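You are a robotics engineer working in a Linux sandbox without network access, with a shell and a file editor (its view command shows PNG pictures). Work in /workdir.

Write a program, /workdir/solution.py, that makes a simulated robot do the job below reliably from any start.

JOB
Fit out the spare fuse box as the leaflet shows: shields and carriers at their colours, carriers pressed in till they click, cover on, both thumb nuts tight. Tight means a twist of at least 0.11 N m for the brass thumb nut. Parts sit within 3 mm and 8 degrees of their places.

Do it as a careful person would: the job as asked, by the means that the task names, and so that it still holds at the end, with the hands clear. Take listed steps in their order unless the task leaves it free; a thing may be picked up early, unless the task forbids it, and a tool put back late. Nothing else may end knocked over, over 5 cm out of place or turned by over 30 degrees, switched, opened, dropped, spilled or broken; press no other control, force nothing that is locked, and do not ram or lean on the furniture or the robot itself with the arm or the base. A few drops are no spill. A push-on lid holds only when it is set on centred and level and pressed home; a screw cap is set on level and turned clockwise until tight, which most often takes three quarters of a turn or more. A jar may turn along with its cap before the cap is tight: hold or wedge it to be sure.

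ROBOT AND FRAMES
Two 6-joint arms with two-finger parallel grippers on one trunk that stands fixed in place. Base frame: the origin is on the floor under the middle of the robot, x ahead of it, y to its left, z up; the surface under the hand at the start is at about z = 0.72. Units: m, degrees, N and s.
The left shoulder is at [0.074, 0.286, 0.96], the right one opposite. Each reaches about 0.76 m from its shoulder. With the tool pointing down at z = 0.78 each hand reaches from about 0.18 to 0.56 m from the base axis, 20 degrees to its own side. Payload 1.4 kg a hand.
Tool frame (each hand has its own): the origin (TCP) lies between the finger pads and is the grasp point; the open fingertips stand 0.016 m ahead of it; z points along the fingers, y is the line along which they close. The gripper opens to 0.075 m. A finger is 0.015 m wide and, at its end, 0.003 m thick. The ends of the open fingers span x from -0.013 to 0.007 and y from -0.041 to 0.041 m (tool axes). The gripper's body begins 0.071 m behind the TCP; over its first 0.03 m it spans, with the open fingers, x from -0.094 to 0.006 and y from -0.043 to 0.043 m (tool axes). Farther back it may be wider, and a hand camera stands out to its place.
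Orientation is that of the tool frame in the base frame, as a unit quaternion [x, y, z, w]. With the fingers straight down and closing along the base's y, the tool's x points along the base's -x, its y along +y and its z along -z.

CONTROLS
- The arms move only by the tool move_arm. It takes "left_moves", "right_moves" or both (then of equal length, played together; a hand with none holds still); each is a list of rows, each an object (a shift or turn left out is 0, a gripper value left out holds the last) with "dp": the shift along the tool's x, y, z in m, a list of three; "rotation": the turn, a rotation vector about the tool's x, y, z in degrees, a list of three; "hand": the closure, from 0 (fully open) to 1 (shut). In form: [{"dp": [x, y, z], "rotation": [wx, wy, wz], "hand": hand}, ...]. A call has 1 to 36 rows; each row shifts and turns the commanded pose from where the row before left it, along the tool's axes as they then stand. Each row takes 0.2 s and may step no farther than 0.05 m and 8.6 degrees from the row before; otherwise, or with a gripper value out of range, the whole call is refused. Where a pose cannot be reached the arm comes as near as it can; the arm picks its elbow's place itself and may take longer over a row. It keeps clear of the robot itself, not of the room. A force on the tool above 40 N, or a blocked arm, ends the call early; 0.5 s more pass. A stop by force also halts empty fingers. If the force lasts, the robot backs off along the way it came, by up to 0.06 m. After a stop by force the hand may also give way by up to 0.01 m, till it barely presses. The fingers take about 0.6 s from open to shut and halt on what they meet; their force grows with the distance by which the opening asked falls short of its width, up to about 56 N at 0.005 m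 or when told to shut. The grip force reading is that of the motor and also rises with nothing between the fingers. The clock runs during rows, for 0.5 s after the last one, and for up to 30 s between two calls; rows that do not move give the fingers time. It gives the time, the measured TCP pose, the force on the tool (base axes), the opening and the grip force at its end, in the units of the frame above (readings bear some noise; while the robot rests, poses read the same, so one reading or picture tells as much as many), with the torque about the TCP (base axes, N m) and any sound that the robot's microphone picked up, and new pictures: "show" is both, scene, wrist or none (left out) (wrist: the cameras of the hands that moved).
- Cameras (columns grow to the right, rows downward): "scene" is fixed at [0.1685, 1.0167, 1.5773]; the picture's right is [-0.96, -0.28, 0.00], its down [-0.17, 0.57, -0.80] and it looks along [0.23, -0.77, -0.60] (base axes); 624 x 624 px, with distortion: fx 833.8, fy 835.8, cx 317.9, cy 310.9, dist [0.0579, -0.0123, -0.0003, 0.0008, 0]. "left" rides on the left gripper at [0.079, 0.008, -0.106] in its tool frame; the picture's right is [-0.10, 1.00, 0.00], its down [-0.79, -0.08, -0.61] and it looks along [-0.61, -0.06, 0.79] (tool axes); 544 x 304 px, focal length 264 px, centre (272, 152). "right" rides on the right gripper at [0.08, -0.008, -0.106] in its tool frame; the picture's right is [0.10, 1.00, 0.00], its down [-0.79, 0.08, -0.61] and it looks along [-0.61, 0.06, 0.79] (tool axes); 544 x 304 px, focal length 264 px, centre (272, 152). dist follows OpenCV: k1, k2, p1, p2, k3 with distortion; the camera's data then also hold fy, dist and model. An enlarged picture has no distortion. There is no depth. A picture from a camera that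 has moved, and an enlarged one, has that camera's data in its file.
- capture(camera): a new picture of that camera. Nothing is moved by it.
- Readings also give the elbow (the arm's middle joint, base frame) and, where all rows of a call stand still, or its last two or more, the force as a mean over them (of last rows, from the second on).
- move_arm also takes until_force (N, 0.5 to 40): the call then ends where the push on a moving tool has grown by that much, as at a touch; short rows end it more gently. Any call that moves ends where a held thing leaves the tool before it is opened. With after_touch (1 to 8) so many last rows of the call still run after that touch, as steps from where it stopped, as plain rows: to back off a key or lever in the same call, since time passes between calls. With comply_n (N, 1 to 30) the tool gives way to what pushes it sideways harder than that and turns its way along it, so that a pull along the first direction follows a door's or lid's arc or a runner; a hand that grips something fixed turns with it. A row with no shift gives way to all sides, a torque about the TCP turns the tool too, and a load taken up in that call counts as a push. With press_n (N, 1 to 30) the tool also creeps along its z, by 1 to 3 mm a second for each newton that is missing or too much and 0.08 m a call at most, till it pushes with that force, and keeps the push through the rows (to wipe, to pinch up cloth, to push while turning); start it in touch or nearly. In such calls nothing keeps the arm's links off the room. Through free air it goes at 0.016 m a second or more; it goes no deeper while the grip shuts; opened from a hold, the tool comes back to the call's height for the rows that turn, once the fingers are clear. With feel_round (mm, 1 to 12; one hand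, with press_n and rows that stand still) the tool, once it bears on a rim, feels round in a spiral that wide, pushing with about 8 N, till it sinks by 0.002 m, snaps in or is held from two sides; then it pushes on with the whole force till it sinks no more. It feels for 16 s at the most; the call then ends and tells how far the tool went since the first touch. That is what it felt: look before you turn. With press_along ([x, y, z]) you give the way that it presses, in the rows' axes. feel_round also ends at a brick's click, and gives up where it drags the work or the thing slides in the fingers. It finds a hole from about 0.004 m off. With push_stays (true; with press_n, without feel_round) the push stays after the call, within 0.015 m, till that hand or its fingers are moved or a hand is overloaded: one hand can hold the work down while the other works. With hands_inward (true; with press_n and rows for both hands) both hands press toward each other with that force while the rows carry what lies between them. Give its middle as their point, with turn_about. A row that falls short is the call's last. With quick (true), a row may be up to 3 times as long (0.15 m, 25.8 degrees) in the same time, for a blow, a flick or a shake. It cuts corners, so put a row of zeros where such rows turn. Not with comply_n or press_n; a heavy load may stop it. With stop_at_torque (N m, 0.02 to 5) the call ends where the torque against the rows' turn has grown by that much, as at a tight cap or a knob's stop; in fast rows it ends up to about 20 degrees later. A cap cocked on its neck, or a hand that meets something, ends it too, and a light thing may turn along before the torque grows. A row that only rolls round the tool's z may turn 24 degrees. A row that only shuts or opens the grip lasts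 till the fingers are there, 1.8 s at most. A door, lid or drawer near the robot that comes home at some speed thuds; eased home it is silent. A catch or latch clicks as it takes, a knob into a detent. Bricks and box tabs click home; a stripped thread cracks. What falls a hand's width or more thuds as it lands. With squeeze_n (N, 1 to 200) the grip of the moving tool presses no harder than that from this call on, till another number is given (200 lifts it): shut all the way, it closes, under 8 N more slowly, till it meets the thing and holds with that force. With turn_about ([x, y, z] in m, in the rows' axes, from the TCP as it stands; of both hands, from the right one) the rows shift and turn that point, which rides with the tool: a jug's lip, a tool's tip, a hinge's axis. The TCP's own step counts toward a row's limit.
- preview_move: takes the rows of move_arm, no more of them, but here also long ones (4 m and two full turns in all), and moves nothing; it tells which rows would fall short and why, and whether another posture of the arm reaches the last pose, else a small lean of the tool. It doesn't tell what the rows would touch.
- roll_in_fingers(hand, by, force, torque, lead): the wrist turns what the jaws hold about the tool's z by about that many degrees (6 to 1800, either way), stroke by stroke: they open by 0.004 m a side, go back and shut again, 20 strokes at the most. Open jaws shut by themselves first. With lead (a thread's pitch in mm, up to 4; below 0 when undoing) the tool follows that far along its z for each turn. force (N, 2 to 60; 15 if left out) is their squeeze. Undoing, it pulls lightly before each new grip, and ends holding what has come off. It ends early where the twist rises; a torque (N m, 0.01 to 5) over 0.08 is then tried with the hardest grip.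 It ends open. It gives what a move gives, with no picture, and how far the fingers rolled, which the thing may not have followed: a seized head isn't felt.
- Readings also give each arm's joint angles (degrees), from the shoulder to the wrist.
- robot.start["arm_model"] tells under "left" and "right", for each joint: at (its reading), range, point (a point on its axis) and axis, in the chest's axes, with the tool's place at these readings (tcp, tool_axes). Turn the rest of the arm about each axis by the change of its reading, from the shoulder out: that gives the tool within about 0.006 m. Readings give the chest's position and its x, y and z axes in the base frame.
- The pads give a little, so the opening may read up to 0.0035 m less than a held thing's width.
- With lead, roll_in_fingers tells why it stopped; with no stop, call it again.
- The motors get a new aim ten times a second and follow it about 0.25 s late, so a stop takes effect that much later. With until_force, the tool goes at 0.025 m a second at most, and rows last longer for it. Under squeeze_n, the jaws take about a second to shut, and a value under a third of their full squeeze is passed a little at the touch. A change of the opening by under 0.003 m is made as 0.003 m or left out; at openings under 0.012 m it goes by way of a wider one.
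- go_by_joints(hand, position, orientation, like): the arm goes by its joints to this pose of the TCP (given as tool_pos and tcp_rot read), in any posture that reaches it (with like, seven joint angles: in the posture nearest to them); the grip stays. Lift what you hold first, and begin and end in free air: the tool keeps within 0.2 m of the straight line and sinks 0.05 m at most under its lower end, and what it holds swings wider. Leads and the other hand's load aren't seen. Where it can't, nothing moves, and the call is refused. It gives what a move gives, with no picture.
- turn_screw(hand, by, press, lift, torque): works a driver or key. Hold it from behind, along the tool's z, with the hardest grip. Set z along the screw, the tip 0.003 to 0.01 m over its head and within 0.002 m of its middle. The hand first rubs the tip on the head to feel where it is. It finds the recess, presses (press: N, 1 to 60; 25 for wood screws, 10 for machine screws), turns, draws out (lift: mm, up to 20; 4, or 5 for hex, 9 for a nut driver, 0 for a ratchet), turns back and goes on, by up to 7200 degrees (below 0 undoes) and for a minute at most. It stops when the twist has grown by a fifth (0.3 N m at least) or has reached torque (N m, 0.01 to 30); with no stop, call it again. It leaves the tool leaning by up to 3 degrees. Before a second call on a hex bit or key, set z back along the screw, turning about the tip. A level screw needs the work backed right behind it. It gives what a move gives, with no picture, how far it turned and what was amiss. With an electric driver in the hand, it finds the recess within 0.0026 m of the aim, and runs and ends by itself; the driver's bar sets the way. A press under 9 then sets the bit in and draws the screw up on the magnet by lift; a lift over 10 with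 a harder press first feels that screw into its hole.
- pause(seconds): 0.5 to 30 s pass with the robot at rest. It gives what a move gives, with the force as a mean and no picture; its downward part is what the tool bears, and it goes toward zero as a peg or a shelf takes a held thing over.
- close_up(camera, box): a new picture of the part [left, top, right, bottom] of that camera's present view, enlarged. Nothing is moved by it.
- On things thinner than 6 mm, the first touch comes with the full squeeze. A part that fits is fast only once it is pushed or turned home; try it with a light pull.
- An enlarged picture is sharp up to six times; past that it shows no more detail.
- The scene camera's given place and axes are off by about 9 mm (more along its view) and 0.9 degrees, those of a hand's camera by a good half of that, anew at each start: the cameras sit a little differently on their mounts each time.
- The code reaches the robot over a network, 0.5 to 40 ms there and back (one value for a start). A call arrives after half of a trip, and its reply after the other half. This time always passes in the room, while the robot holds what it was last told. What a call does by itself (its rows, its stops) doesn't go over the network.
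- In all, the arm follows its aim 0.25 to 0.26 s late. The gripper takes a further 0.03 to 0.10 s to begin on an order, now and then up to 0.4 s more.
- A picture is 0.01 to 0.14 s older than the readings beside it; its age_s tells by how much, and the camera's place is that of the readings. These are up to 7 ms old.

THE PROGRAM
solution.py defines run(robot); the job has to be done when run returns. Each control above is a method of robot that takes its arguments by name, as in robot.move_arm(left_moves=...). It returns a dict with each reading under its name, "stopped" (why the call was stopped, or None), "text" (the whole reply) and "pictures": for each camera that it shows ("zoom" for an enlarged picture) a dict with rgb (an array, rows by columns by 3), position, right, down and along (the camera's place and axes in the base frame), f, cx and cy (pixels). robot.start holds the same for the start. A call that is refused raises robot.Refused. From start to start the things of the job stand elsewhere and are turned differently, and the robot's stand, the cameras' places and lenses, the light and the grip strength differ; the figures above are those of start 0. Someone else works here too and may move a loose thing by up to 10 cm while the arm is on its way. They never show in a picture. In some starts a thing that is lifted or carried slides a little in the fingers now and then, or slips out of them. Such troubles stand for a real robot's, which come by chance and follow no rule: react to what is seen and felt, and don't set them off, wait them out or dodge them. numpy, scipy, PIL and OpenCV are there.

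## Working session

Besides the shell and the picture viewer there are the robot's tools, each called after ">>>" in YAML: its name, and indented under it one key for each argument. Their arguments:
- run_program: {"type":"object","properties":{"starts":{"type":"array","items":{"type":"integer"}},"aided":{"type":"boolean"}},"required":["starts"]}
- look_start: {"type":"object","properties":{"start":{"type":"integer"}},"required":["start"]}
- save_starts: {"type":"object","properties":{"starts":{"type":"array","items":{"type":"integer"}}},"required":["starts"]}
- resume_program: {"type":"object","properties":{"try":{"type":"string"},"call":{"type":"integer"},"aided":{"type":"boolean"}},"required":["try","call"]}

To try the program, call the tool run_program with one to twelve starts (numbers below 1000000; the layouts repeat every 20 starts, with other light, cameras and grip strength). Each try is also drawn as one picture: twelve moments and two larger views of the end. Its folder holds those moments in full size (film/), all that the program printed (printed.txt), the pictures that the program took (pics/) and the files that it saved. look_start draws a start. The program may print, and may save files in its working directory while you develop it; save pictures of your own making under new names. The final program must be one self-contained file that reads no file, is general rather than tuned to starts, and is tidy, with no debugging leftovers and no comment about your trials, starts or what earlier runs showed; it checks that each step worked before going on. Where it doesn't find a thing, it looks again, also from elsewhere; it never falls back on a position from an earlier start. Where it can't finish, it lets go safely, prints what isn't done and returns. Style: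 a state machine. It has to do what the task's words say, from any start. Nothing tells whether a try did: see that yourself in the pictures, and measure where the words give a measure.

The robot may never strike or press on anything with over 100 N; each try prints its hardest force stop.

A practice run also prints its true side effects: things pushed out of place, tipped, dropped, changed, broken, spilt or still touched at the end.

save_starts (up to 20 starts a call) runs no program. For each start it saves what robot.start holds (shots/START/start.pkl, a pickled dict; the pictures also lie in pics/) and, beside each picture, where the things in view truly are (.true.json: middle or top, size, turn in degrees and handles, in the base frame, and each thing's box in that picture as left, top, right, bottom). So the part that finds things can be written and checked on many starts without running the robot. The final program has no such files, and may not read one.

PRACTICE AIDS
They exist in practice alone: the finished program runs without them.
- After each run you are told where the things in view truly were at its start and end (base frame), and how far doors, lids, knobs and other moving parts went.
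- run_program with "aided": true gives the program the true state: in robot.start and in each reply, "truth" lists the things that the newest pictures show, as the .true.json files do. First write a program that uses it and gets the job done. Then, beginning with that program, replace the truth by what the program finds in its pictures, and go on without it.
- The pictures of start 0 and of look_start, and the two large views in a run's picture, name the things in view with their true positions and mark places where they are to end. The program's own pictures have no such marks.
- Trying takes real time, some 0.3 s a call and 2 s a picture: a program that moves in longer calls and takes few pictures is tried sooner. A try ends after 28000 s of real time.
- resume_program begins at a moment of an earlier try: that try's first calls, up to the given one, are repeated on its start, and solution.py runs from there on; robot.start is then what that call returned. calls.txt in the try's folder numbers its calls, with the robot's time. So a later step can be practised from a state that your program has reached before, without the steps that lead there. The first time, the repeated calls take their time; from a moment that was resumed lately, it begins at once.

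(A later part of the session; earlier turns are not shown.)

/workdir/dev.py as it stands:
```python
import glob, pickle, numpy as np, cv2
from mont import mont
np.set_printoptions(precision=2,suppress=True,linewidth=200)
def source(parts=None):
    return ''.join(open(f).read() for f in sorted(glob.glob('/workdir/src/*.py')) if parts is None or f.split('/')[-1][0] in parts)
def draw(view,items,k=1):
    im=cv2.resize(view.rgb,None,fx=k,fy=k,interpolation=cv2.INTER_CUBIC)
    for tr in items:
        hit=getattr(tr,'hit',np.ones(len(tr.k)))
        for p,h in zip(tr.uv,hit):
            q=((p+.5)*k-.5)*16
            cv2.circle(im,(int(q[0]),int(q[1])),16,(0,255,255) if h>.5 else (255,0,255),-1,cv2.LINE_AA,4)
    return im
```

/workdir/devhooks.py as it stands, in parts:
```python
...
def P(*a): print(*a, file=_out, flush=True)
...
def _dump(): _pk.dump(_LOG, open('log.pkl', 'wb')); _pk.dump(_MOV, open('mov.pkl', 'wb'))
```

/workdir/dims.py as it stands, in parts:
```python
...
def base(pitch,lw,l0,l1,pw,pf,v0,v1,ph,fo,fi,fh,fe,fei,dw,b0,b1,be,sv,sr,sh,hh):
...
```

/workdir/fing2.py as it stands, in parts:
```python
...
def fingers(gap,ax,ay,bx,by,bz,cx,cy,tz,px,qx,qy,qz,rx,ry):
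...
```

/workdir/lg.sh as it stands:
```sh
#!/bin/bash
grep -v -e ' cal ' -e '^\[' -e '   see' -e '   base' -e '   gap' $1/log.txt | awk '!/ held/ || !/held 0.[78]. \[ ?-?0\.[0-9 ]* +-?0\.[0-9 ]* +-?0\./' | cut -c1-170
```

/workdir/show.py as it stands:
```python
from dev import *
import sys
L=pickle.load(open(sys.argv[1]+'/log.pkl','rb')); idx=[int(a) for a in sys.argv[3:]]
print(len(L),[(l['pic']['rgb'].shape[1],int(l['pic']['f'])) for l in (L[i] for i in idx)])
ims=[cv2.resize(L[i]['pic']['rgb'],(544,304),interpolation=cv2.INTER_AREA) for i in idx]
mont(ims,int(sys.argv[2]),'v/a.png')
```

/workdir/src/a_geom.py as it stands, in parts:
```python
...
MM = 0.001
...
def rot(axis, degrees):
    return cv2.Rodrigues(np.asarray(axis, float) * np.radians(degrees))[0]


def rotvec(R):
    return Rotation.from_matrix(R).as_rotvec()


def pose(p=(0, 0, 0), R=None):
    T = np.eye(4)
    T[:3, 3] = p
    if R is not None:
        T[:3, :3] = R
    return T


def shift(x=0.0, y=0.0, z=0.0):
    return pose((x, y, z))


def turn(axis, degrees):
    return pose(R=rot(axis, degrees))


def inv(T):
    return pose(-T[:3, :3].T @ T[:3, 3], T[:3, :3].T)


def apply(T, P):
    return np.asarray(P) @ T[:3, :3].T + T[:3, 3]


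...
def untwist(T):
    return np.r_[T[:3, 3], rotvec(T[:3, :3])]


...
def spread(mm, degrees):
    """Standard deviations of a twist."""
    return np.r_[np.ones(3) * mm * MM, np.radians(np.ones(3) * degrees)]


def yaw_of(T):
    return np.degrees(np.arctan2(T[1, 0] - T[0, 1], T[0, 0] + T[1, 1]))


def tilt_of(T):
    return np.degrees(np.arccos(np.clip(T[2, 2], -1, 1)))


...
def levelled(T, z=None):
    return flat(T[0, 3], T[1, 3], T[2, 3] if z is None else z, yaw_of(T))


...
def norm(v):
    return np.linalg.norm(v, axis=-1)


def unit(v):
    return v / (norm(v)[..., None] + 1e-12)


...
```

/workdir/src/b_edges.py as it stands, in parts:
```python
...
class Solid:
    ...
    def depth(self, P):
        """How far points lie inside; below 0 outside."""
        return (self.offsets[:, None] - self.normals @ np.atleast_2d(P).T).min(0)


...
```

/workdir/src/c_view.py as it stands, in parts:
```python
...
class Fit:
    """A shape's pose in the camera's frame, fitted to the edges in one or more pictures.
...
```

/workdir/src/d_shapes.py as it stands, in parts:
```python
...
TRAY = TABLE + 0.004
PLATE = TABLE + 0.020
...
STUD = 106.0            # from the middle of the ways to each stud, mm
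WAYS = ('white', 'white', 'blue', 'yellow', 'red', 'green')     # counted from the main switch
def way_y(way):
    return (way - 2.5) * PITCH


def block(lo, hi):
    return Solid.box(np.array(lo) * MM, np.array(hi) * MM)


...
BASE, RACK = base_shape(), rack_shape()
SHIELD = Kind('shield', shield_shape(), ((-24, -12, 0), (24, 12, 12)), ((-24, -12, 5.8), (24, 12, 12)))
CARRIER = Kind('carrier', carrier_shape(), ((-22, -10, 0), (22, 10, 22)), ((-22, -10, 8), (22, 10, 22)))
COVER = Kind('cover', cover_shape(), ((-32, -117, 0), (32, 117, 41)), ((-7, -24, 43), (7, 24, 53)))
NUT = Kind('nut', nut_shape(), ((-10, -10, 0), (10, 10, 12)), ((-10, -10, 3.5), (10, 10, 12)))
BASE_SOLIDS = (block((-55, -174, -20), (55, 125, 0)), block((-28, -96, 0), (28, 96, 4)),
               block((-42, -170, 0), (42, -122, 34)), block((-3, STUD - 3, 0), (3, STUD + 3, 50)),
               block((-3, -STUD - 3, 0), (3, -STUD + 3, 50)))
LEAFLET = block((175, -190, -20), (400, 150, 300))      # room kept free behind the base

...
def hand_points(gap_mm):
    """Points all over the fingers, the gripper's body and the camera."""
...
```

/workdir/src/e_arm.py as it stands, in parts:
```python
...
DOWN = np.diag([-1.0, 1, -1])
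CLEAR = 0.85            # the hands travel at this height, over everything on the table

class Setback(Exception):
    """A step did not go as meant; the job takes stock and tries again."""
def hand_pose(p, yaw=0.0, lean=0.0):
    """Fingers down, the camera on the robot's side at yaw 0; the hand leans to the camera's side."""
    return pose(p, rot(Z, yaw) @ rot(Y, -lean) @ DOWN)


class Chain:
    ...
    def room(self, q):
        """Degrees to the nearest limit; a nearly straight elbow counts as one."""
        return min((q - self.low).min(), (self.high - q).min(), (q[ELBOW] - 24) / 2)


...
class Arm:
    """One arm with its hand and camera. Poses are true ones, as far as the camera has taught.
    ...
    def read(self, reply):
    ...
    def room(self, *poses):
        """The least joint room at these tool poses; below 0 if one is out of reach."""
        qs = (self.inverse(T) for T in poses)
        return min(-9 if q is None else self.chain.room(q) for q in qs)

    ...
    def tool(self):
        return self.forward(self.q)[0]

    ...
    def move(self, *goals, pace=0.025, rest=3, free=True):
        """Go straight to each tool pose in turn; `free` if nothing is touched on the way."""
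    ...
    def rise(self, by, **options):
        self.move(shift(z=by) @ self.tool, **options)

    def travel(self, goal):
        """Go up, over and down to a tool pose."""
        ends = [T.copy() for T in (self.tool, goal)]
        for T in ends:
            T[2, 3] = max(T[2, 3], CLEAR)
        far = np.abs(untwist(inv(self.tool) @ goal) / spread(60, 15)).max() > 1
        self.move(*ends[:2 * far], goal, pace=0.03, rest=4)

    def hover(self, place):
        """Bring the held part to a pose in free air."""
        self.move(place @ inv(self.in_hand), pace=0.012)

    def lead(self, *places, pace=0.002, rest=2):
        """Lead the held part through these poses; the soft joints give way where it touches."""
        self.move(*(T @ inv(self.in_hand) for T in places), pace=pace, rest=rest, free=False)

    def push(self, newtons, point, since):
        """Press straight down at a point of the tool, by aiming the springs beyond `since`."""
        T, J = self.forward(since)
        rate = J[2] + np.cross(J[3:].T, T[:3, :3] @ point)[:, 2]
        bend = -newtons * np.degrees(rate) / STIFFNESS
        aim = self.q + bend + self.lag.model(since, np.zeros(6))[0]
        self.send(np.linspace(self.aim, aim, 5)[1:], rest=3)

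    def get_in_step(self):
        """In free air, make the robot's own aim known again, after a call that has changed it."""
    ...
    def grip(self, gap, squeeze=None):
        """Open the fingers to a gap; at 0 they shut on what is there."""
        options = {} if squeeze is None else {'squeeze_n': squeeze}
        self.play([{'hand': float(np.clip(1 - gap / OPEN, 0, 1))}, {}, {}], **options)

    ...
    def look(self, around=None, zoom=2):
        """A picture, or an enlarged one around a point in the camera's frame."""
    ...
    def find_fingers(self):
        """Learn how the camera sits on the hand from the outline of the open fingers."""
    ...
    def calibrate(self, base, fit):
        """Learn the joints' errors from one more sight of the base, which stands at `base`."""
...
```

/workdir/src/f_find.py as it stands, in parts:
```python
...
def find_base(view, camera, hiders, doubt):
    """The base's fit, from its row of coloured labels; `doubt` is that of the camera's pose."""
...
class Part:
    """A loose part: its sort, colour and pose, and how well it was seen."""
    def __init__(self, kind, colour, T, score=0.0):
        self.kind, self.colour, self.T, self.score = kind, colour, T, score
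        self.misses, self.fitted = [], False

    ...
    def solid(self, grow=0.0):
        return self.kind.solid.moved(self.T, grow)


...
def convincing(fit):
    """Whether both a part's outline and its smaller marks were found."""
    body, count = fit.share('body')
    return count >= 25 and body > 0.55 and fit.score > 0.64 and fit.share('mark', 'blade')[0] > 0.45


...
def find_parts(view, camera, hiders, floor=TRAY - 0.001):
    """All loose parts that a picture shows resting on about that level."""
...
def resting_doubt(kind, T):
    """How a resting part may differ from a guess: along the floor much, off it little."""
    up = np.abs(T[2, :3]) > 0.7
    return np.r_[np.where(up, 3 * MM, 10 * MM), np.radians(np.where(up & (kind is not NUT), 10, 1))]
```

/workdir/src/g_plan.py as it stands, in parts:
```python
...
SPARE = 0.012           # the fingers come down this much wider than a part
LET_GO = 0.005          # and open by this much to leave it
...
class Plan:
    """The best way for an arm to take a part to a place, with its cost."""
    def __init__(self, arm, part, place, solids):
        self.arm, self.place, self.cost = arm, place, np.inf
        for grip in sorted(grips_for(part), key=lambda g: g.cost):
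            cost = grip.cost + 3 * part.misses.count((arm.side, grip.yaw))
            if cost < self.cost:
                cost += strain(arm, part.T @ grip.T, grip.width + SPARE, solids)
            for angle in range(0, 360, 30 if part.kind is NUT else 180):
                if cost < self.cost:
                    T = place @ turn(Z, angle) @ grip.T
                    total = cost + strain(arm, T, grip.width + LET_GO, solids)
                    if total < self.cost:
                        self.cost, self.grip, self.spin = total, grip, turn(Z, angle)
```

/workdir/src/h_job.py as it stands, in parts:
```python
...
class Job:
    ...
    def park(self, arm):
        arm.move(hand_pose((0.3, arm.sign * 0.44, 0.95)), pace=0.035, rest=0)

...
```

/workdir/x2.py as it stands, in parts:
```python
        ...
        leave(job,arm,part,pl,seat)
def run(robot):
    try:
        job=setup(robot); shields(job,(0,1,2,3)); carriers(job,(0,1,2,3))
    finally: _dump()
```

```bash
cd /workdir && cat > src/h_world.py <<'E'


# ---------------------------------------------------------------- what is where

def viewing_pose(arm, point, distance, yaw=0.0, lean=0.0):
    """A tool pose whose camera shows a point above the fingertips; it leans more if it must."""
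    for more in range(0, 45, 5):
        R = hand_pose((0, 0, 0), yaw, lean + more)[:3, :3]
        sight = arm.mount[:3, :3] @ unit(np.array([0, -0.25, 1]))
        T = pose(point - R @ (arm.mount[:3, 3] + distance * sight), R)
        T[2, 3] = max(T[2, 3], CLEAR + 0.04)
        if arm.room(T) > 6:
            return T
    return None


class World:
    """The base, the racks and the parts, as the hand cameras last showed them."""

    def __init__(self):
        self.base, self.racks, self.parts = None, [], []

    def solids(self, *without):
        """Everything known to be in the hands' way."""
        return ([s.moved(self.base) for s in (*BASE_SOLIDS, LEAFLET)]
                + [RACK_SOLID.moved(T) for T in self.racks]
                + [p.solid() for p in self.parts if p not in without])

    def hiders(self, arm, *without):
        """What may hide an edge from this arm's camera, in the camera's frame."""
        back = inv(arm.camera)
        if arm.held is not None:
            arm.held.T = arm.tool @ arm.in_hand
        return arm.hiders() + [p.solid(0.0003).moved(back) for p in self.parts
                               if p not in without and norm(p.middle - arm.tool[:3, 3]) < 0.2]

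    def over_base(self, point):
        return BASE_SOLIDS[0].depth(apply(inv(self.base), point) * (1, 1, 0) - 0.01 * Z)[0] > 0

    def look_around(self, arm):
        """Enter the loose parts that the camera shows from where it is."""
        view = arm.look()
        for new in find_parts(view, arm.camera, arm.hiders()):
            same = [p for p in self.parts if norm(p.middle - new.middle) < 0.018]
            if self.over_base(new.middle) or any(p.place or p is arm.held for p in same):
                continue
            if same and str(same[0]) == str(new) and same[0].lying == new.lying:
                same[0].T, same[0].score = new.T, max(new.score, same[0].score)
            elif not same or new.score > same[0].score - 0.05:
                self.parts = [p for p in self.parts if p not in same] + [new]

    def survey(self, arm, point, distance=0.28, yaw=0.0):
        T = viewing_pose(arm, np.array([*point[:2], TRAY]), distance, yaw)
        if T is not None:
            arm.travel(T)
            self.look_around(arm)

    def see_again(self, arm, part, search):
        """Measure a resting part anew from where the hand is; False if it isn't there."""
        guess, hiders = inv(arm.camera) @ part.T, self.hiders(arm, part)
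        view = arm.look() if part.kind is COVER else arm.look(apply(inv(arm.camera), part.middle))
        doubt = spread(4, 5) if self.over_base(part.middle) else resting_doubt(part.kind, part.T)
        if part.kind is NUT:
            doubt[5] = 0.001
        fit = Fit([view], part.kind.shape, guess, doubt, hiders, 3.5 if search > 4 else 2.5, search)
        P('   see', part, f'{fit.score:.2f}', untwist(inv(guess) @ fit.T) / spread(1, 1))
        if convincing(fit):
            part.T = arm.camera @ fit.T
        return convincing(fit)

    def see_held(self, arm, view):
        """Measure how the held part sits in the fingers."""
        part, guess = arm.held, inv(arm.mount) @ arm.in_hand
        across = np.abs(arm.in_hand[1, :3]) > 0.7
        doubt = np.r_[np.where(across, 0.7 * MM, 3 * MM), np.radians(np.where(across, 5, 1))]
        fit = Fit([view], part.kind.shape, guess, doubt, arm.hiders())
        P('   held', f'{fit.score:.2f}', untwist(inv(guess) @ fit.T) / spread(1, 1))
        if not convincing(fit):
            raise Setback(f'the {part} is not seen in the fingers')
        arm.in_hand = arm.mount @ fit.T

    def see_base(self, arm, views):
        """Measure the base anew, from pictures taken where the hand is; the first is the whole view."""
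        hiders = self.hiders(arm)
        fit = Fit(views, BASE, inv(arm.camera) @ self.base, spread(6, 1.5), hiders, reach=4)
        P('   base', f'{fit.score:.2f}', untwist(inv(self.base) @ arm.camera @ fit.T) / spread(1, 1))
        if fit.score < 0.55:
            fit = find_base(views[0], arm.camera, arm.hiders(), spread(15, 2))
            if fit is None:
                raise Setback('the base is not where it was')
        moved = arm.camera @ fit.T @ inv(self.base)
        for part in self.parts:
            if part is not arm.held and self.over_base(part.middle):
                part.T = moved @ part.T
        self.base = moved @ self.base

    def measure(self, arm, seat):
        """The held part's pose in the frame of a seat on the base, from new pictures."""
        near = arm.look(apply(inv(arm.mount), (0, 0, 0.022)))
        self.see_held(arm, near)
        self.see_base(arm, [arm.look(), near])
        return inv(self.base @ seat) @ arm.tool @ arm.in_hand


def learn_hand(arm):
    for x, y, yaw in ((0.4, 0.36, 0), (0.42, 0.22, 20), (0.4, 0.42, -30), (0.36, 0.3, 50)):
        arm.move(hand_pose((x, arm.sign * y, 0.9), arm.sign * yaw, 10), pace=0.035)
        if arm.find_fingers():
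            return
    raise Setback(f'the {arm.side} camera does not show its fingers well')


def learn_arm(arm, world):
    """Look at the base from several postures, to learn how far the readings are off."""
    views = ((0, 0.27, 0, 5), (0.05, 0.2, 0, 25), (-0.03, 0.22, -55, 5), (0.08, 0.22, -15, -5),
             (0.08, 0.22, 40, 15), (0, 0.2, -30, 30), (0.03, 0.3, 15, 15), (-0.05, 0.3, -10, 20))
    for along, distance, yaw, lean in views:
        middle = shift(0.45, 0.05, PLATE) if world.base is None else world.base
        T = viewing_pose(arm, apply(middle, (-0.02, arm.sign * along, 0)), distance, arm.sign * yaw, lean)
        if T is None:
            continue
        arm.move(T, pace=0.035, rest=5)
        fit = find_base(arm.look(), arm.camera, arm.hiders(), spread(15, 4))
        if fit is not None:
            if world.base is None:
                world.base = levelled(arm.camera @ fit.T, PLATE)
            arm.calibrate(world.base, fit)
        if len(arm.sightings) >= 6:
            break
    if len(arm.sightings) < 3:
        raise Setback('the base is not to be seen')
E
cat > src/i_skills.py <<'E'


# ---------------------------------------------------------------- handling

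def take(arm, world, part, grip):
    """Come down on a part by sight, shut the fingers on it and lift it; False if it has moved."""
    planned = part.T
    arm.travel(shift(z=0.05) @ part.T @ grip.T)
    arm.grip(grip.width + SPARE)
    for tries in range(7):
        if not world.see_again(arm, part, 4 if tries else 14):
            world.parts.remove(part)
            arm.rise(0.05 * (tries > 0))
            world.look_around(arm)
            return False
        if np.abs(untwist(inv(planned) @ part.T) / spread(14, 12)).max() > 1:
            return False
        goal = part.T @ grip.T
        along, across, up = (turn(Z, -yaw_of(goal @ pose(R=DOWN))) @ (arm.tool - goal))[:3, 3] / MM
        P('   off', np.array([along, across, up]))
        if abs(up) < 1.1 + 0.1 * tries and abs(along) < 3 and abs(across) < 3.5:
            break
        above = up > grip.depth / MM and (up > 25 or max(abs(along), abs(across)) > 3.5)
        arm.move(shift(z=above * (grip.depth + 0.006)) @ goal, pace=0.012, free=above)
    else:
        raise Setback(f'the fingers do not get down to the {part}')
    arm.grip(0, 25 if part.kind is SHIELD else 45)
    P('   gap', arm.gap, grip.width, arm.reply[arm.side + '_grasp_force'])
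    if abs(arm.gap - grip.width + 0.001) > 0.003:
        arm.grip(grip.width + SPARE)
        raise Setback(f'the fingers missed the {part}')
    arm.held, arm.in_hand = part, inv(arm.tool) @ part.T
    arm.in_hand[1, 3] = inv(grip.T)[1, 3]
    arm.rise(0.035, pace=0.008, free=False)
    world.see_held(arm, arm.look(apply(inv(arm.mount), (0, 0, 0.022))))
    return True


def let_go(arm, spare=LET_GO):
    arm.held.T, arm.held = arm.tool @ arm.in_hand, None
    arm.grip(arm.gap + 0.001 + spare)
    arm.rise(0.04, pace=0.012, free=False)


class Place:
    """Where a part belongs on the base, and the part that is there."""

    def __init__(self, kind, colour, y, z, way=None):
        self.kind, self.colour, self.way, self.seat = kind, colour, way, shift(0, y * MM, z * MM)
        self.side = -np.sign(y)     # the hand leans to this side, away from the nearer stud
        self.done = False

    def __str__(self):
        return f'{self.colour} {self.kind.name}' + (f' in way {self.way + 1}' if self.way is not None else '')

    @property
    def entry(self):
        """The part's pose in the base's frame that asks most of the arm."""
        if self.kind is SHIELD:
            return self.seat @ tilted_shield(self.side, 0, 1)
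        return self.seat


def tilted_shield(side, inward, height):
    """A shield's pose over its seat, with its near corner low: so many mm inward and up."""
    corner = np.array([-24, side * 12, 0]) * MM
    return pose(corner + np.array([inward, -side * inward, height]) * MM,
                rot(Y, -4.5) @ rot(X, -side * 9)) @ pose(-corner)


def tilted_carrier(side, along, across, height):
    """A carrier's pose over its seat, with its blades' low corners so many mm from the slots' middle."""
    return pose(np.array([along, side * across, height]) * MM,
                rot(X, -side * 12)) @ shift(0, -side * 0.00375, 0.018)


def set_shield(arm, world, place):
    """Put the shield's low corner into its pocket, slide it into the pocket's corner and let go."""
    side, pushes = place.side, 0
    corner = np.array([-24, side * 12, 0]) * MM
    arm.travel(world.base @ place.seat @ tilted_shield(side, 3, 26) @ inv(arm.in_hand))
    for _ in range(10):
        E = world.measure(arm, place.seat)
        x, y, z = (apply(E, corner) - corner) * (1, -side, 1) / MM
        P('  corner', np.array([x, y, z]), np.degrees(rotvec(E[:3, :3])))
        S = world.base @ place.seat
        if z > 13 or z > 3 and min(x, y) < 0.7:
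            arm.hover(S @ tilted_shield(side, 3, 9))
        elif z > 3:
            arm.lead(*[S @ tilted_shield(side, 3, height) for height in (6, -1) if height < z])
        elif max(x, y) > 0.4 and pushes < 3:
            pushes += 1
            arm.lead(S @ tilted_shield(side, -2 - pushes, -0.5))
        else:
            return let_go(arm)
    raise Setback(f'the {arm.held} does not go into its pocket')


def set_carrier(arm, world, place):
    """Sweep the blades' low corners into the shield's slots, then set the carrier upright."""
    side = place.side
    arm.travel(world.base @ place.seat @ tilted_carrier(side, -3, 2, 20) @ inv(arm.in_hand))
    for _ in range(10):
        E = world.measure(arm, place.seat)
        x, y, z = apply(E, (0, side * 0.00375, -0.018)) * (1, side, 1) / MM
        P('  blade', np.array([x, y, z]), np.degrees(rotvec(E[:3, :3])))
        S = world.base @ place.seat
        if z > 9:
            arm.hover(S @ tilted_carrier(side, -3, 2, 5))
        elif z > -8 and tilt_of(E) > 6 and (z > -1 or abs(x) > 1.8):
            way = 1 if x < 0 else -1
            arm.lead(S @ tilted_carrier(side, -3 * way, 2, -2), S @ tilted_carrier(side, 4 * way, 2, -3), pace=0.001)
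        elif tilt_of(E) > 6:
            arm.lead(S @ tilted_carrier(side, 0, 6, -5), S @ shift(z=0.009), pace=0.003)
        elif z > -9.5:
            arm.lead(S @ shift(z=0.002), pace=0.003)
        else:
            return
    raise Setback(f'the {arm.held} does not go into its shield')


def press_carrier(arm, world, place):
    q = arm.q
    for F in (4,8,14,20,26,0):
        arm.push(F,arm.in_hand[:3,3],q); txt=[l for l in arm.reply['text'].split('\n') if not l.startswith(('left','right','chest','time'))]
        P('  push',F,arm.force,untwist(inv(world.base@place.seat)@arm.tool@arm.in_hand)/spread(1,1),[t[:90] for t in txt if 'truth' not in t])
    P('  seated',untwist(world.measure(arm,place.seat))/spread(1,1))
E
cat > src/j_job.py <<'E'


# ---------------------------------------------------------------- the job

class Job:
    """The state machine: each state is a method that returns the next one."""

    def __init__(self, robot):
        self.arms = self.left, self.right = Arm(robot, 'left'), Arm(robot, 'right')
        self.world = World()
        self.places = [Place(SHIELD, WAYS[way], way_y(way), 0, way) for way in (0, 1, 2, 5, 4, 3)]
        self.places += [Place(CARRIER, WAYS[way], way_y(way), 12, way) for way in (5, 4, 3, 2, 1, 0)]
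        self.places += [Place(COVER, 'cream', 0, 0)]
        self.places += [Place(NUT, 'brass', side * STUD, 41) for side in (1, -1)]
        self.arm = self.part = self.place = self.plan = None
        self.setbacks = self.searches = 0

    def run(self):
        state = self.prepare
        while state:
            try:
                P('#', state.__name__, self.arms[0].reply['time'])
                state = state()
            except Setback as trouble:
                print(f'{state.__name__}: {trouble}')
                P('!!', trouble)
                self.setbacks += 1
                state = self.recover if self.setbacks < 3 else None

    def use(self, arm):
        """Make way for an arm."""
        if self.arm not in (None, arm):
            self.arm.park()
        self.arm = arm
        return arm

    def prepare(self):
        for arm in self.arms:
            arm.get_in_step()
            arm.park()
        for arm in (self.right, self.left):
            learn_hand(self.use(arm))
            learn_arm(arm, self.world)
            for x in (-0.09, 0.07):
                self.world.survey(arm, self.world.base[:3, 3] + (x, arm.sign * 0.31 - 0.025, 0))
        return self.choose

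    def choose(self):
        """Pick the next place in the leaflet's order, a part for it, and an arm and a grip."""
        world = self.world
        self.place = next((place for place in self.places if not place.done), None)
        if self.place is None:
            return self.finish
        parts = [p for p in world.parts if (p.kind, p.colour) == (self.place.kind, self.place.colour)
                 and not (p.place and p.place.done)]
        if not parts:
            return self.search
        parts.sort(key=lambda p: not world.over_base(p.middle))
        if world.over_base(parts[0].middle):
            parts = parts[:1]
        plans = [Plan(arm, part, world.base @ self.place.entry, world.solids(part))
                 for part in parts for arm in self.arms]
        self.plan, self.goal = min(plans, key=lambda plan: plan.cost), self.place
        if self.plan.cost > 3.5:
            self.choose_relay(parts)
        if self.plan.cost == np.inf:
            raise Setback(f'no arm can bring a part for the {self.place}')
        self.part = self.plan.part
        P('==', self.part, '->', self.goal, self.plan.arm.side, round(self.plan.cost, 1), self.plan.grip.yaw, self.plan.grip.lean)
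        return self.pick

    def choose_relay(self, parts):
        """Let one arm leave the part in a free way, from where the other takes it on."""
        world, best = self.world, self.plan.cost
        for stop in self.places:
            if stop.kind is not self.place.kind or stop.done or stop is self.place:
                continue
            for part in parts:
                if world.over_base(part.middle):
                    continue
                solids, left_there = world.solids(part), Part(part.kind, part.colour, world.base @ stop.seat)
                for first, second in (self.arms, self.arms[::-1]):
                    plan = Plan(first, part, world.base @ stop.entry, solids)
                    if plan.cost + 1 < best:
                        cost = plan.cost + 1 + Plan(second, left_there, world.base @ self.place.entry, solids).cost / 2
                        if cost < best:
                            best, self.plan, self.goal = cost, plan, stop

    def search(self):
        raise Setback(f'no part is seen for the {self.place}')

    def pick(self):
        arm, plan = self.use(self.plan.arm), self.plan
        self.part.misses.append((arm.side, plan.grip.yaw))
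        taken = take(arm, self.world, self.part, plan.grip)
        self.part.misses, self.part.place = [], None
        if not taken:
            return self.choose
        arm.in_hand = arm.in_hand @ inv(plan.spin)
        return self.fit

    def fit(self):
        arm, world, goal = self.arm, self.world, self.goal
        if goal.kind is SHIELD:
            set_shield(arm, world, goal)
        elif goal.kind is CARRIER:
            set_carrier(arm, world, goal)
            if goal is self.place:
                press_carrier(arm, world, goal)
            let_go(arm)
        return self.check

    def check(self):
        """Look whether the part sits where it should."""
        arm, world, part = self.arm, self.world, self.part
        part.place = self.goal
        world.see_base(arm, [arm.look()])
        if self.goal.kind is SHIELD:
            part.T = world.base @ self.goal.seat
        if not world.see_again(arm, part, 4):
            world.parts.remove(part)
            raise Setback(f'the {part} is not where it was left')
        E = inv(world.base @ self.goal.seat) @ part.T
        P('  final', untwist(E) / spread(1, 1))
        self.place.done = self.goal is self.place and tilt_of(E) < 2.8 and norm(E[:3, 3]) < 0.0028
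        return self.choose

    def recover(self):
        arm = self.arm
        if arm.held:
            return None
        arm.rise(0.05, free=False)
        return self.choose

    def finish(self):
        self.arm.park()


def run(robot):
    Job(robot).run()
E
rm src/h_job.py
python3 - <<'E'
s=open('src/e_arm.py').read()
s=s.replace("CLEAR = 0.85            # the hands travel at this height, over everything on the table","CLEAR = 0.81            # the hands and their loads travel at this height, over the studs")
s=s.replace('''        for T in ends:
            T[2, 3] = max(T[2, 3], CLEAR)
''','''        points = hand_points(round(self.gap / MM))
        if self.held:
            points = np.r_[points, apply(self.in_hand, self.held.kind.shape.P)]
        for T in ends:
            T[2, 3] += max(0, CLEAR - apply(T, points)[:, 2].min())
''')
s=s.replace('''    def hover(self, place):''','''    def park(self):
        self.travel(hand_pose((0.3, self.sign * 0.44, 0.95)))

    def hover(self, place):''')
open('src/e_arm.py','w').write(s)
s=open('src/g_plan.py').read()
s=s.replace("self.arm, self.place, self.cost = arm, place, np.inf","self.arm, self.part, self.cost = arm, part, np.inf")
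open('src/g_plan.py','w').write(s)
s=open('src/f_find.py').read().replace("self.misses, self.fitted = [], False","self.misses, self.place = [], None"); open('src/f_find.py','w').write(s)
s=open('src/d_shapes.py').read().replace("LEAFLET = ","RACK_SOLID = block((-22, -93, -20), (22, 93, 0))\nLEAFLET = "); open('src/d_shapes.py','w').write(s)
s=open('devhooks.py').read()
s+='''
def run(robot):
    job = Job(robot)
    try: _prep(job); job.run()
    finally: _dump()
def _prep(job): pass
'''
open('devhooks.py','w').write(s)
open('x2.py','w').write('''def _prep(job): job.places=[p for p in job.places if p.way in (0,1,2,5)]
''')
E
sed -i "s/-e '   gap'/-e '   gap' -e '^#'/" lg.sh; python3 build.py devhooks.py x2.py
```

```text
(no output)
```

>>> run_program:
  starts: [16]
  aided: true

```text
start 16: the program ran to its end; ended at 296 s after 223 calls; force stops 0; side effects: none; picture: runs/019_start16/film.png
truly, at the start (base frame, m): six-way fuse base middle [0.469, 0.002, 0.755], turned -91.0 degrees; green fuse shield middle [0.482, 0.323, 0.73], turned -93.0 degrees; red fuse shield middle [0.399, 0.397, 0.73], turned -93.0 degrees; yellow fuse shield middle [0.478, 0.253, 0.73], turned -93.0 degrees; blue fuse shield middle [0.392, 0.258, 0.73], turned -93.0 degrees; white fuse shield middle [0.485, 0.393, 0.73], turned -93.0 degrees; white fuse shield middle [0.396, 0.327, 0.73], turned -93.0 degrees; fuse cover middle [0.575, 0.319, 0.75], turned -93.0 degrees; green fuse carrier middle [0.396, -0.355, 0.745], turned -90.0 degrees; red fuse carrier middle [0.482, -0.215, 0.745], turned -90.0 degrees; yellow fuse carrier middle [0.396, -0.215, 0.745], turned -90.0 degrees; blue fuse carrier middle [0.482, -0.285, 0.745], turned -90.0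 degrees; white fuse carrier middle [0.396, -0.285, 0.745], turned -90.0 degrees; white fuse carrier middle [0.482, -0.355, 0.745], turned -90.0 degrees; brass thumb nut middle [0.568, -0.245, 0.73], turned -90.0 degrees; brass thumb nut middle [0.568, -0.325, 0.73], turned -90.0 degrees
truly, at the end (base frame, m): six-way fuse base middle [0.469, 0.002, 0.755], turned -91.0 degrees; green fuse shield middle [0.471, 0.107, 0.746], turned -91.0 degrees; red fuse shield middle [0.399, 0.397, 0.73], turned -93.0 degrees; yellow fuse shield middle [0.478, 0.253, 0.73], turned -93.0 degrees; blue fuse shield middle [0.469, 0.011, 0.746], turned -91.0 degrees; white fuse shield middle [0.468, -0.021, 0.746], turned -92.0 degrees; white fuse shield middle [0.468, -0.053, 0.746], turned -91.0 degrees; fuse cover middle [0.575, 0.319, 0.75], turned -93.0 degrees; green fuse carrier middle [0.396, -0.355, 0.745], turned -90.0 degrees; red fuse carrier middle [0.482, -0.215, 0.745], turned -90.0 degrees; yellow fuse carrier middle [0.396, -0.215, 0.745], turned -90.0 degrees; blue fuse carrier middle [0.482, -0.285, 0.745], turned -90.0 degrees; white fuse carrier middle [0.396, -0.285, 0.745], turned -90.0 degrees; white fuse carrier middle [0.482, -0.355, 0.745], turned -90.0 degrees; brass thumb nut middle [0.568, -0.245, 0.73], turned -90.0 degrees; brass thumb nut middle [0.568, -0.325, 0.73], turned -90.0 degrees
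check: the green shield is not where it was left
search: no part is seen for the green shield in way 6
search: no part is seen for the green shield in way 6
```

```bash
cd /workdir && ./lg.sh runs/019_start16 | grep -v '   off' | head -110
```

```text
== white shield -> white shield in way 1 left 0.5 0 10
  corner [-0.15 -0.57 20.9 ] [-8.42 -4.03 -0.62]
  corner [1.25 0.9  6.76] [-8.46 -3.88 -0.21]
  corner [4.16 2.95 0.28] [-9.11 -4.8  -0.33]
  corner [-0.27 -0.05 -0.  ] [-9.72 -5.2  -0.33]
  final [-2.59  0.73  3.3  -1.22  0.87 -0.72]
== white shield -> white shield in way 1 right 1.7 90 10
  corner [ 4.82  3.86 30.22] [-9.02 -4.72 -0.32]
  corner [ 4.84  3.97 10.38] [-9.11 -4.26 -0.66]
  corner [4.56 3.93 1.35] [-6.36 -4.54 -0.42]
  corner [-0.2  -0.56  1.1 ] [-8.92 -5.05 -0.91]
  final [ 0.79  0.86 -0.15  2.81 -0.96 -0.52]
== white shield -> white shield in way 1 right 3.1 90 10
  corner [ 4.15  1.93 27.02] [-8.55 -4.61 -0.42]
  corner [4.4  3.36 9.28] [-9.25 -4.61 -0.49]
  corner [4.48 2.46 1.23] [-6.34 -4.79 -0.39]
  corner [-0.24 -0.02  1.05] [-11.29  -4.94  -0.69]
  final [ 0.01  0.6   0.36  1.09 -0.3   0.01]
== white shield -> white shield in way 2 left 0.5 0 10
  corner [ 1.84  2.89 23.97] [-8.59 -4.71 -0.5 ]
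  corner [ 1.58  4.83 10.45] [-9.23 -4.17 -0.59]
  corner [3.84 3.04 0.96] [-9.02 -4.2  -0.21]
  corner [1.02 0.25 0.2 ] [-9.36 -4.91 -0.58]
  corner [ 0.41 -0.07  0.23] [-9.8  -5.28 -0.62]
  corner [-0.33 -0.13  1.11] [-9.91 -5.36 -0.02]
  final [-0.44  0.08  0.66  0.34 -0.26 -1.  ]
== blue shield -> blue shield in way 3 left 1.6 0 10
   held 0.84 [-0.03  0.07 -1.37  0.01 -2.62 -0.23]
  corner [ 3.75  1.23 23.81] [-8.59 -6.7  -0.27]
  corner [ 3.1   6.57 10.19] [-9.46 -4.69 -1.02]
  corner [4.02 4.43 2.11] [-9.37 -4.57 -0.46]
  corner [-0.18  0.02  0.05] [-9.61 -5.19 -0.6 ]
  final [-0.39  0.35  0.28 -0.11 -0.43 -0.48]
== green shield -> green shield in way 6 left 0.5 0 10
   held 0.82 [-1.19 -0.01  1.18 -0.    0.79  0.15]
  corner [ 1.87  1.69 27.95] [ 8.62 -3.64  0.31]
  corner [ 2.81  3.06 10.16] [ 9.03 -4.05  0.45]
  corner [5.18 1.56 1.7 ] [ 8.52 -4.32  0.2 ]
  corner [ 3.77 -2.08  1.48] [ 9.3  -3.62  0.73]
  corner [ 5.26 -9.21 -0.64] [ 9.09 -6.85  0.63]
  corner [  4.39 -25.05   0.26] [ 9.56 -5.3  -0.03]
!! the green shield is not where it was left
!! no part is seen for the green shield in way 6
!! no part is seen for the green shield in way 6
```

```bash
cd /workdir && tail -32 runs/019_start16/log.txt | head -26 | cut -c1-100; python3 show.py runs/019_start16 3 -10 -9 -7 -5 -2 -1
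```

```text
   held 0.84 [ 0.55  0.02 -0.21 -0.2  -0.26 -0.45]
# fit 271.4
   held 0.82 [-1.19 -0.01  1.18 -0.    0.79  0.15]
   base 0.80 [-2.52 -0.16 -2.32  0.33  0.13 -0.2 ]
  corner [ 1.87  1.69 27.95] [ 8.62 -3.64  0.31]
   held 0.84 [-0.37  0.05  0.34  0.17  0.22 -0.02]
   base 0.81 [-0.36  0.94 -0.3   0.1  -0.05 -0.01]
  corner [ 2.81  3.06 10.16] [ 9.03 -4.05  0.45]
   held 0.83 [ 0.11 -0.08 -0.05 -0.38 -0.14  0.01]
   base 0.81 [ 0.37  0.42 -0.09 -0.04 -0.52  0.05]
  corner [5.18 1.56 1.7 ] [ 8.52 -4.32  0.2 ]
   held 0.81 [ 0.02  0.03 -0.    0.18  0.06 -0.04]
   base 0.69 [ 0.2  -3.64  1.04 -0.4  -1.36 -0.27]
  corner [ 3.77 -2.08  1.48] [ 9.3  -3.62  0.73]
   held 0.82 [-0.05 -0.02  0.   -0.16  0.12 -0.05]
   base 0.50 [ 2.12 -2.58 -2.75 -0.28 -3.53  0.29]
  corner [ 5.26 -9.21 -0.64] [ 9.09 -6.85  0.63]
   held 0.81 [ 0.01  0.16  0.04  0.73 -0.09  0.01]
   base 0.30 [-0.16  0.15  0.2  -0.89 -0.66 -1.1 ]
  corner [  4.39 -25.05   0.26] [ 9.56 -5.3  -0.03]
# check 291.6
   base 0.32 [-0.    0.54  1.2  -1.12  0.11 -1.09]
   see green shield 0.26 [-1.81  2.61  3.    0.76  0.16  3.56]
!! the green shield is not where it was left
# recover 291.6
# choose 293.9
115 [(544, 528), (544, 264), (544, 264), (544, 264), (544, 264), (544, 528)]
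```

View /workdir/v/a.png

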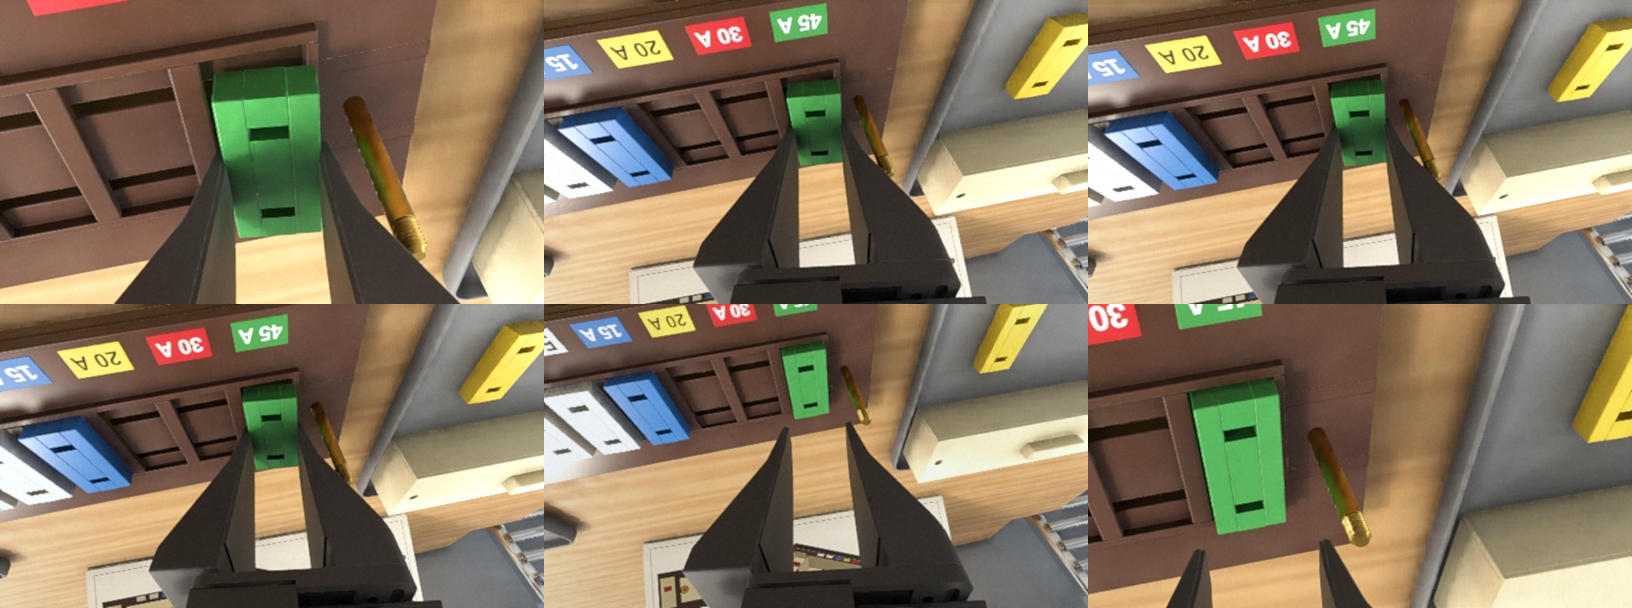

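```bash
cd /workdir && ls && wc -l src/* && cat build.py devhooks.py x2.py lg.sh show.py
```

```text
__pycache__
ba.py
build.py
cams.pkl
dev.py
devhooks.py
dims.py
dims2.py
fing.py
fing2.py
fing3.py
kin.pkl
kin1.py
kin2.py
lagrows.pkl
lg.sh
lib0.py
mont.py
pics
runs
shots
show.py
solution.py
src
start0
t.py
t_cols.py
t_find.py
t_h.py
t_lag.py
t_lag2.py
t_m.py
t_m2.py
t_mov.py
t_plan.py
t_rack.py
v
x1.py
x2.py
x3.py
  108 src/a_geom.py
  120 src/b_edges.py
  144 src/c_view.py
  175 src/d_shapes.py
  318 src/e_arm.py
  240 src/f_find.py
   77 src/g_plan.py
  131 src/h_world.py
  127 src/i_skills.py
  140 src/j_job.py
 1580 total
import sys
from dev import source
s=source()
for f in sys.argv[1:]: s+='\n\n'+open(f).read()
compile(s,'solution.py','exec'); open('/workdir/solution.py','w').write(s)


import pickle as _pk, time as _time
np.set_printoptions(precision=2, suppress=True, linewidth=220)
_out = open('log.txt', 'w'); _LOG = []
def P(*a): print(*a, file=_out, flush=True)
_look = Arm.look
def _look2(self, around=None, zoom=2):
    v = _look(self, around, zoom); v.n = len(_LOG)
    _LOG.append(dict(side=self.side, pic=dict(rgb=v.rgb, f=v.f, cx=v.cx + .5, cy=v.cy + .5), camera=self.camera, mount=self.mount, gap=self.gap, q=self.q, zoom=around is not None, truth=self.reply.get('truth')))
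    return v
Arm.look = _look2
_cal = Arm.calibrate
def _cal2(self, base, fit):
    e = untwist(inv(base) @ self.camera @ fit.T) / spread(1, 1); _cal(self, base, fit)
    if len(self.sightings) < 8 or np.abs(e[:3]).max() > 3: P(' cal', self.side[0], f'{fit.score:.2f}', 'innov', e, 'off', self.offsets, self.stand[:2] * 1000)
Arm.calibrate = _cal2
_MOV = []
_led = Arm.led
def _led2(self, path): self._p = np.array(path)[1:]; return _led(self, path)
Arm.led = _led2
_move = Arm.move
def _move2(self, *g, **k):
    q0, a0 = self.q.copy(), self.aim.copy(); _move(self, *g, **k)
    _MOV.append(dict(side=self.side, q0=q0, a0=a0, path=self._p, aim=self.aim.copy(), q=self.q.copy(), k=k, J=self.forward(self.q)[1]))
Arm.move = _move2
def _dump(): _pk.dump(_LOG, open('log.pkl', 'wb')); _pk.dump(_MOV, open('mov.pkl', 'wb'))

def run(robot):
    job = Job(robot)
    try: _prep(job); job.run()
    finally: _dump()
def _prep(job): pass
def _prep(job): job.places=[p for p in job.places if p.way in (0,1,2,5)]
#!/bin/bash
grep -v -e ' cal ' -e '^\[' -e '   see' -e '   base' -e '   gap' -e '^#' $1/log.txt | awk '!/ held/ || !/held 0.[78]. \[ ?-?0\.[0-9 ]* +-?0\.[0-9 ]* +-?0\./' | cut -c1-170
from dev import *
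import sys
L=pickle.load(open(sys.argv[1]+'/log.pkl','rb')); idx=[int(a) for a in sys.argv[3:]]
print(len(L),[(l['pic']['rgb'].shape[1],int(l['pic']['f'])) for l in (L[i] for i in idx)])
ims=[cv2.resize(L[i]['pic']['rgb'],(544,304),interpolation=cv2.INTER_AREA) for i in idx]
mont(ims,int(sys.argv[2]),'v/a.png')
```

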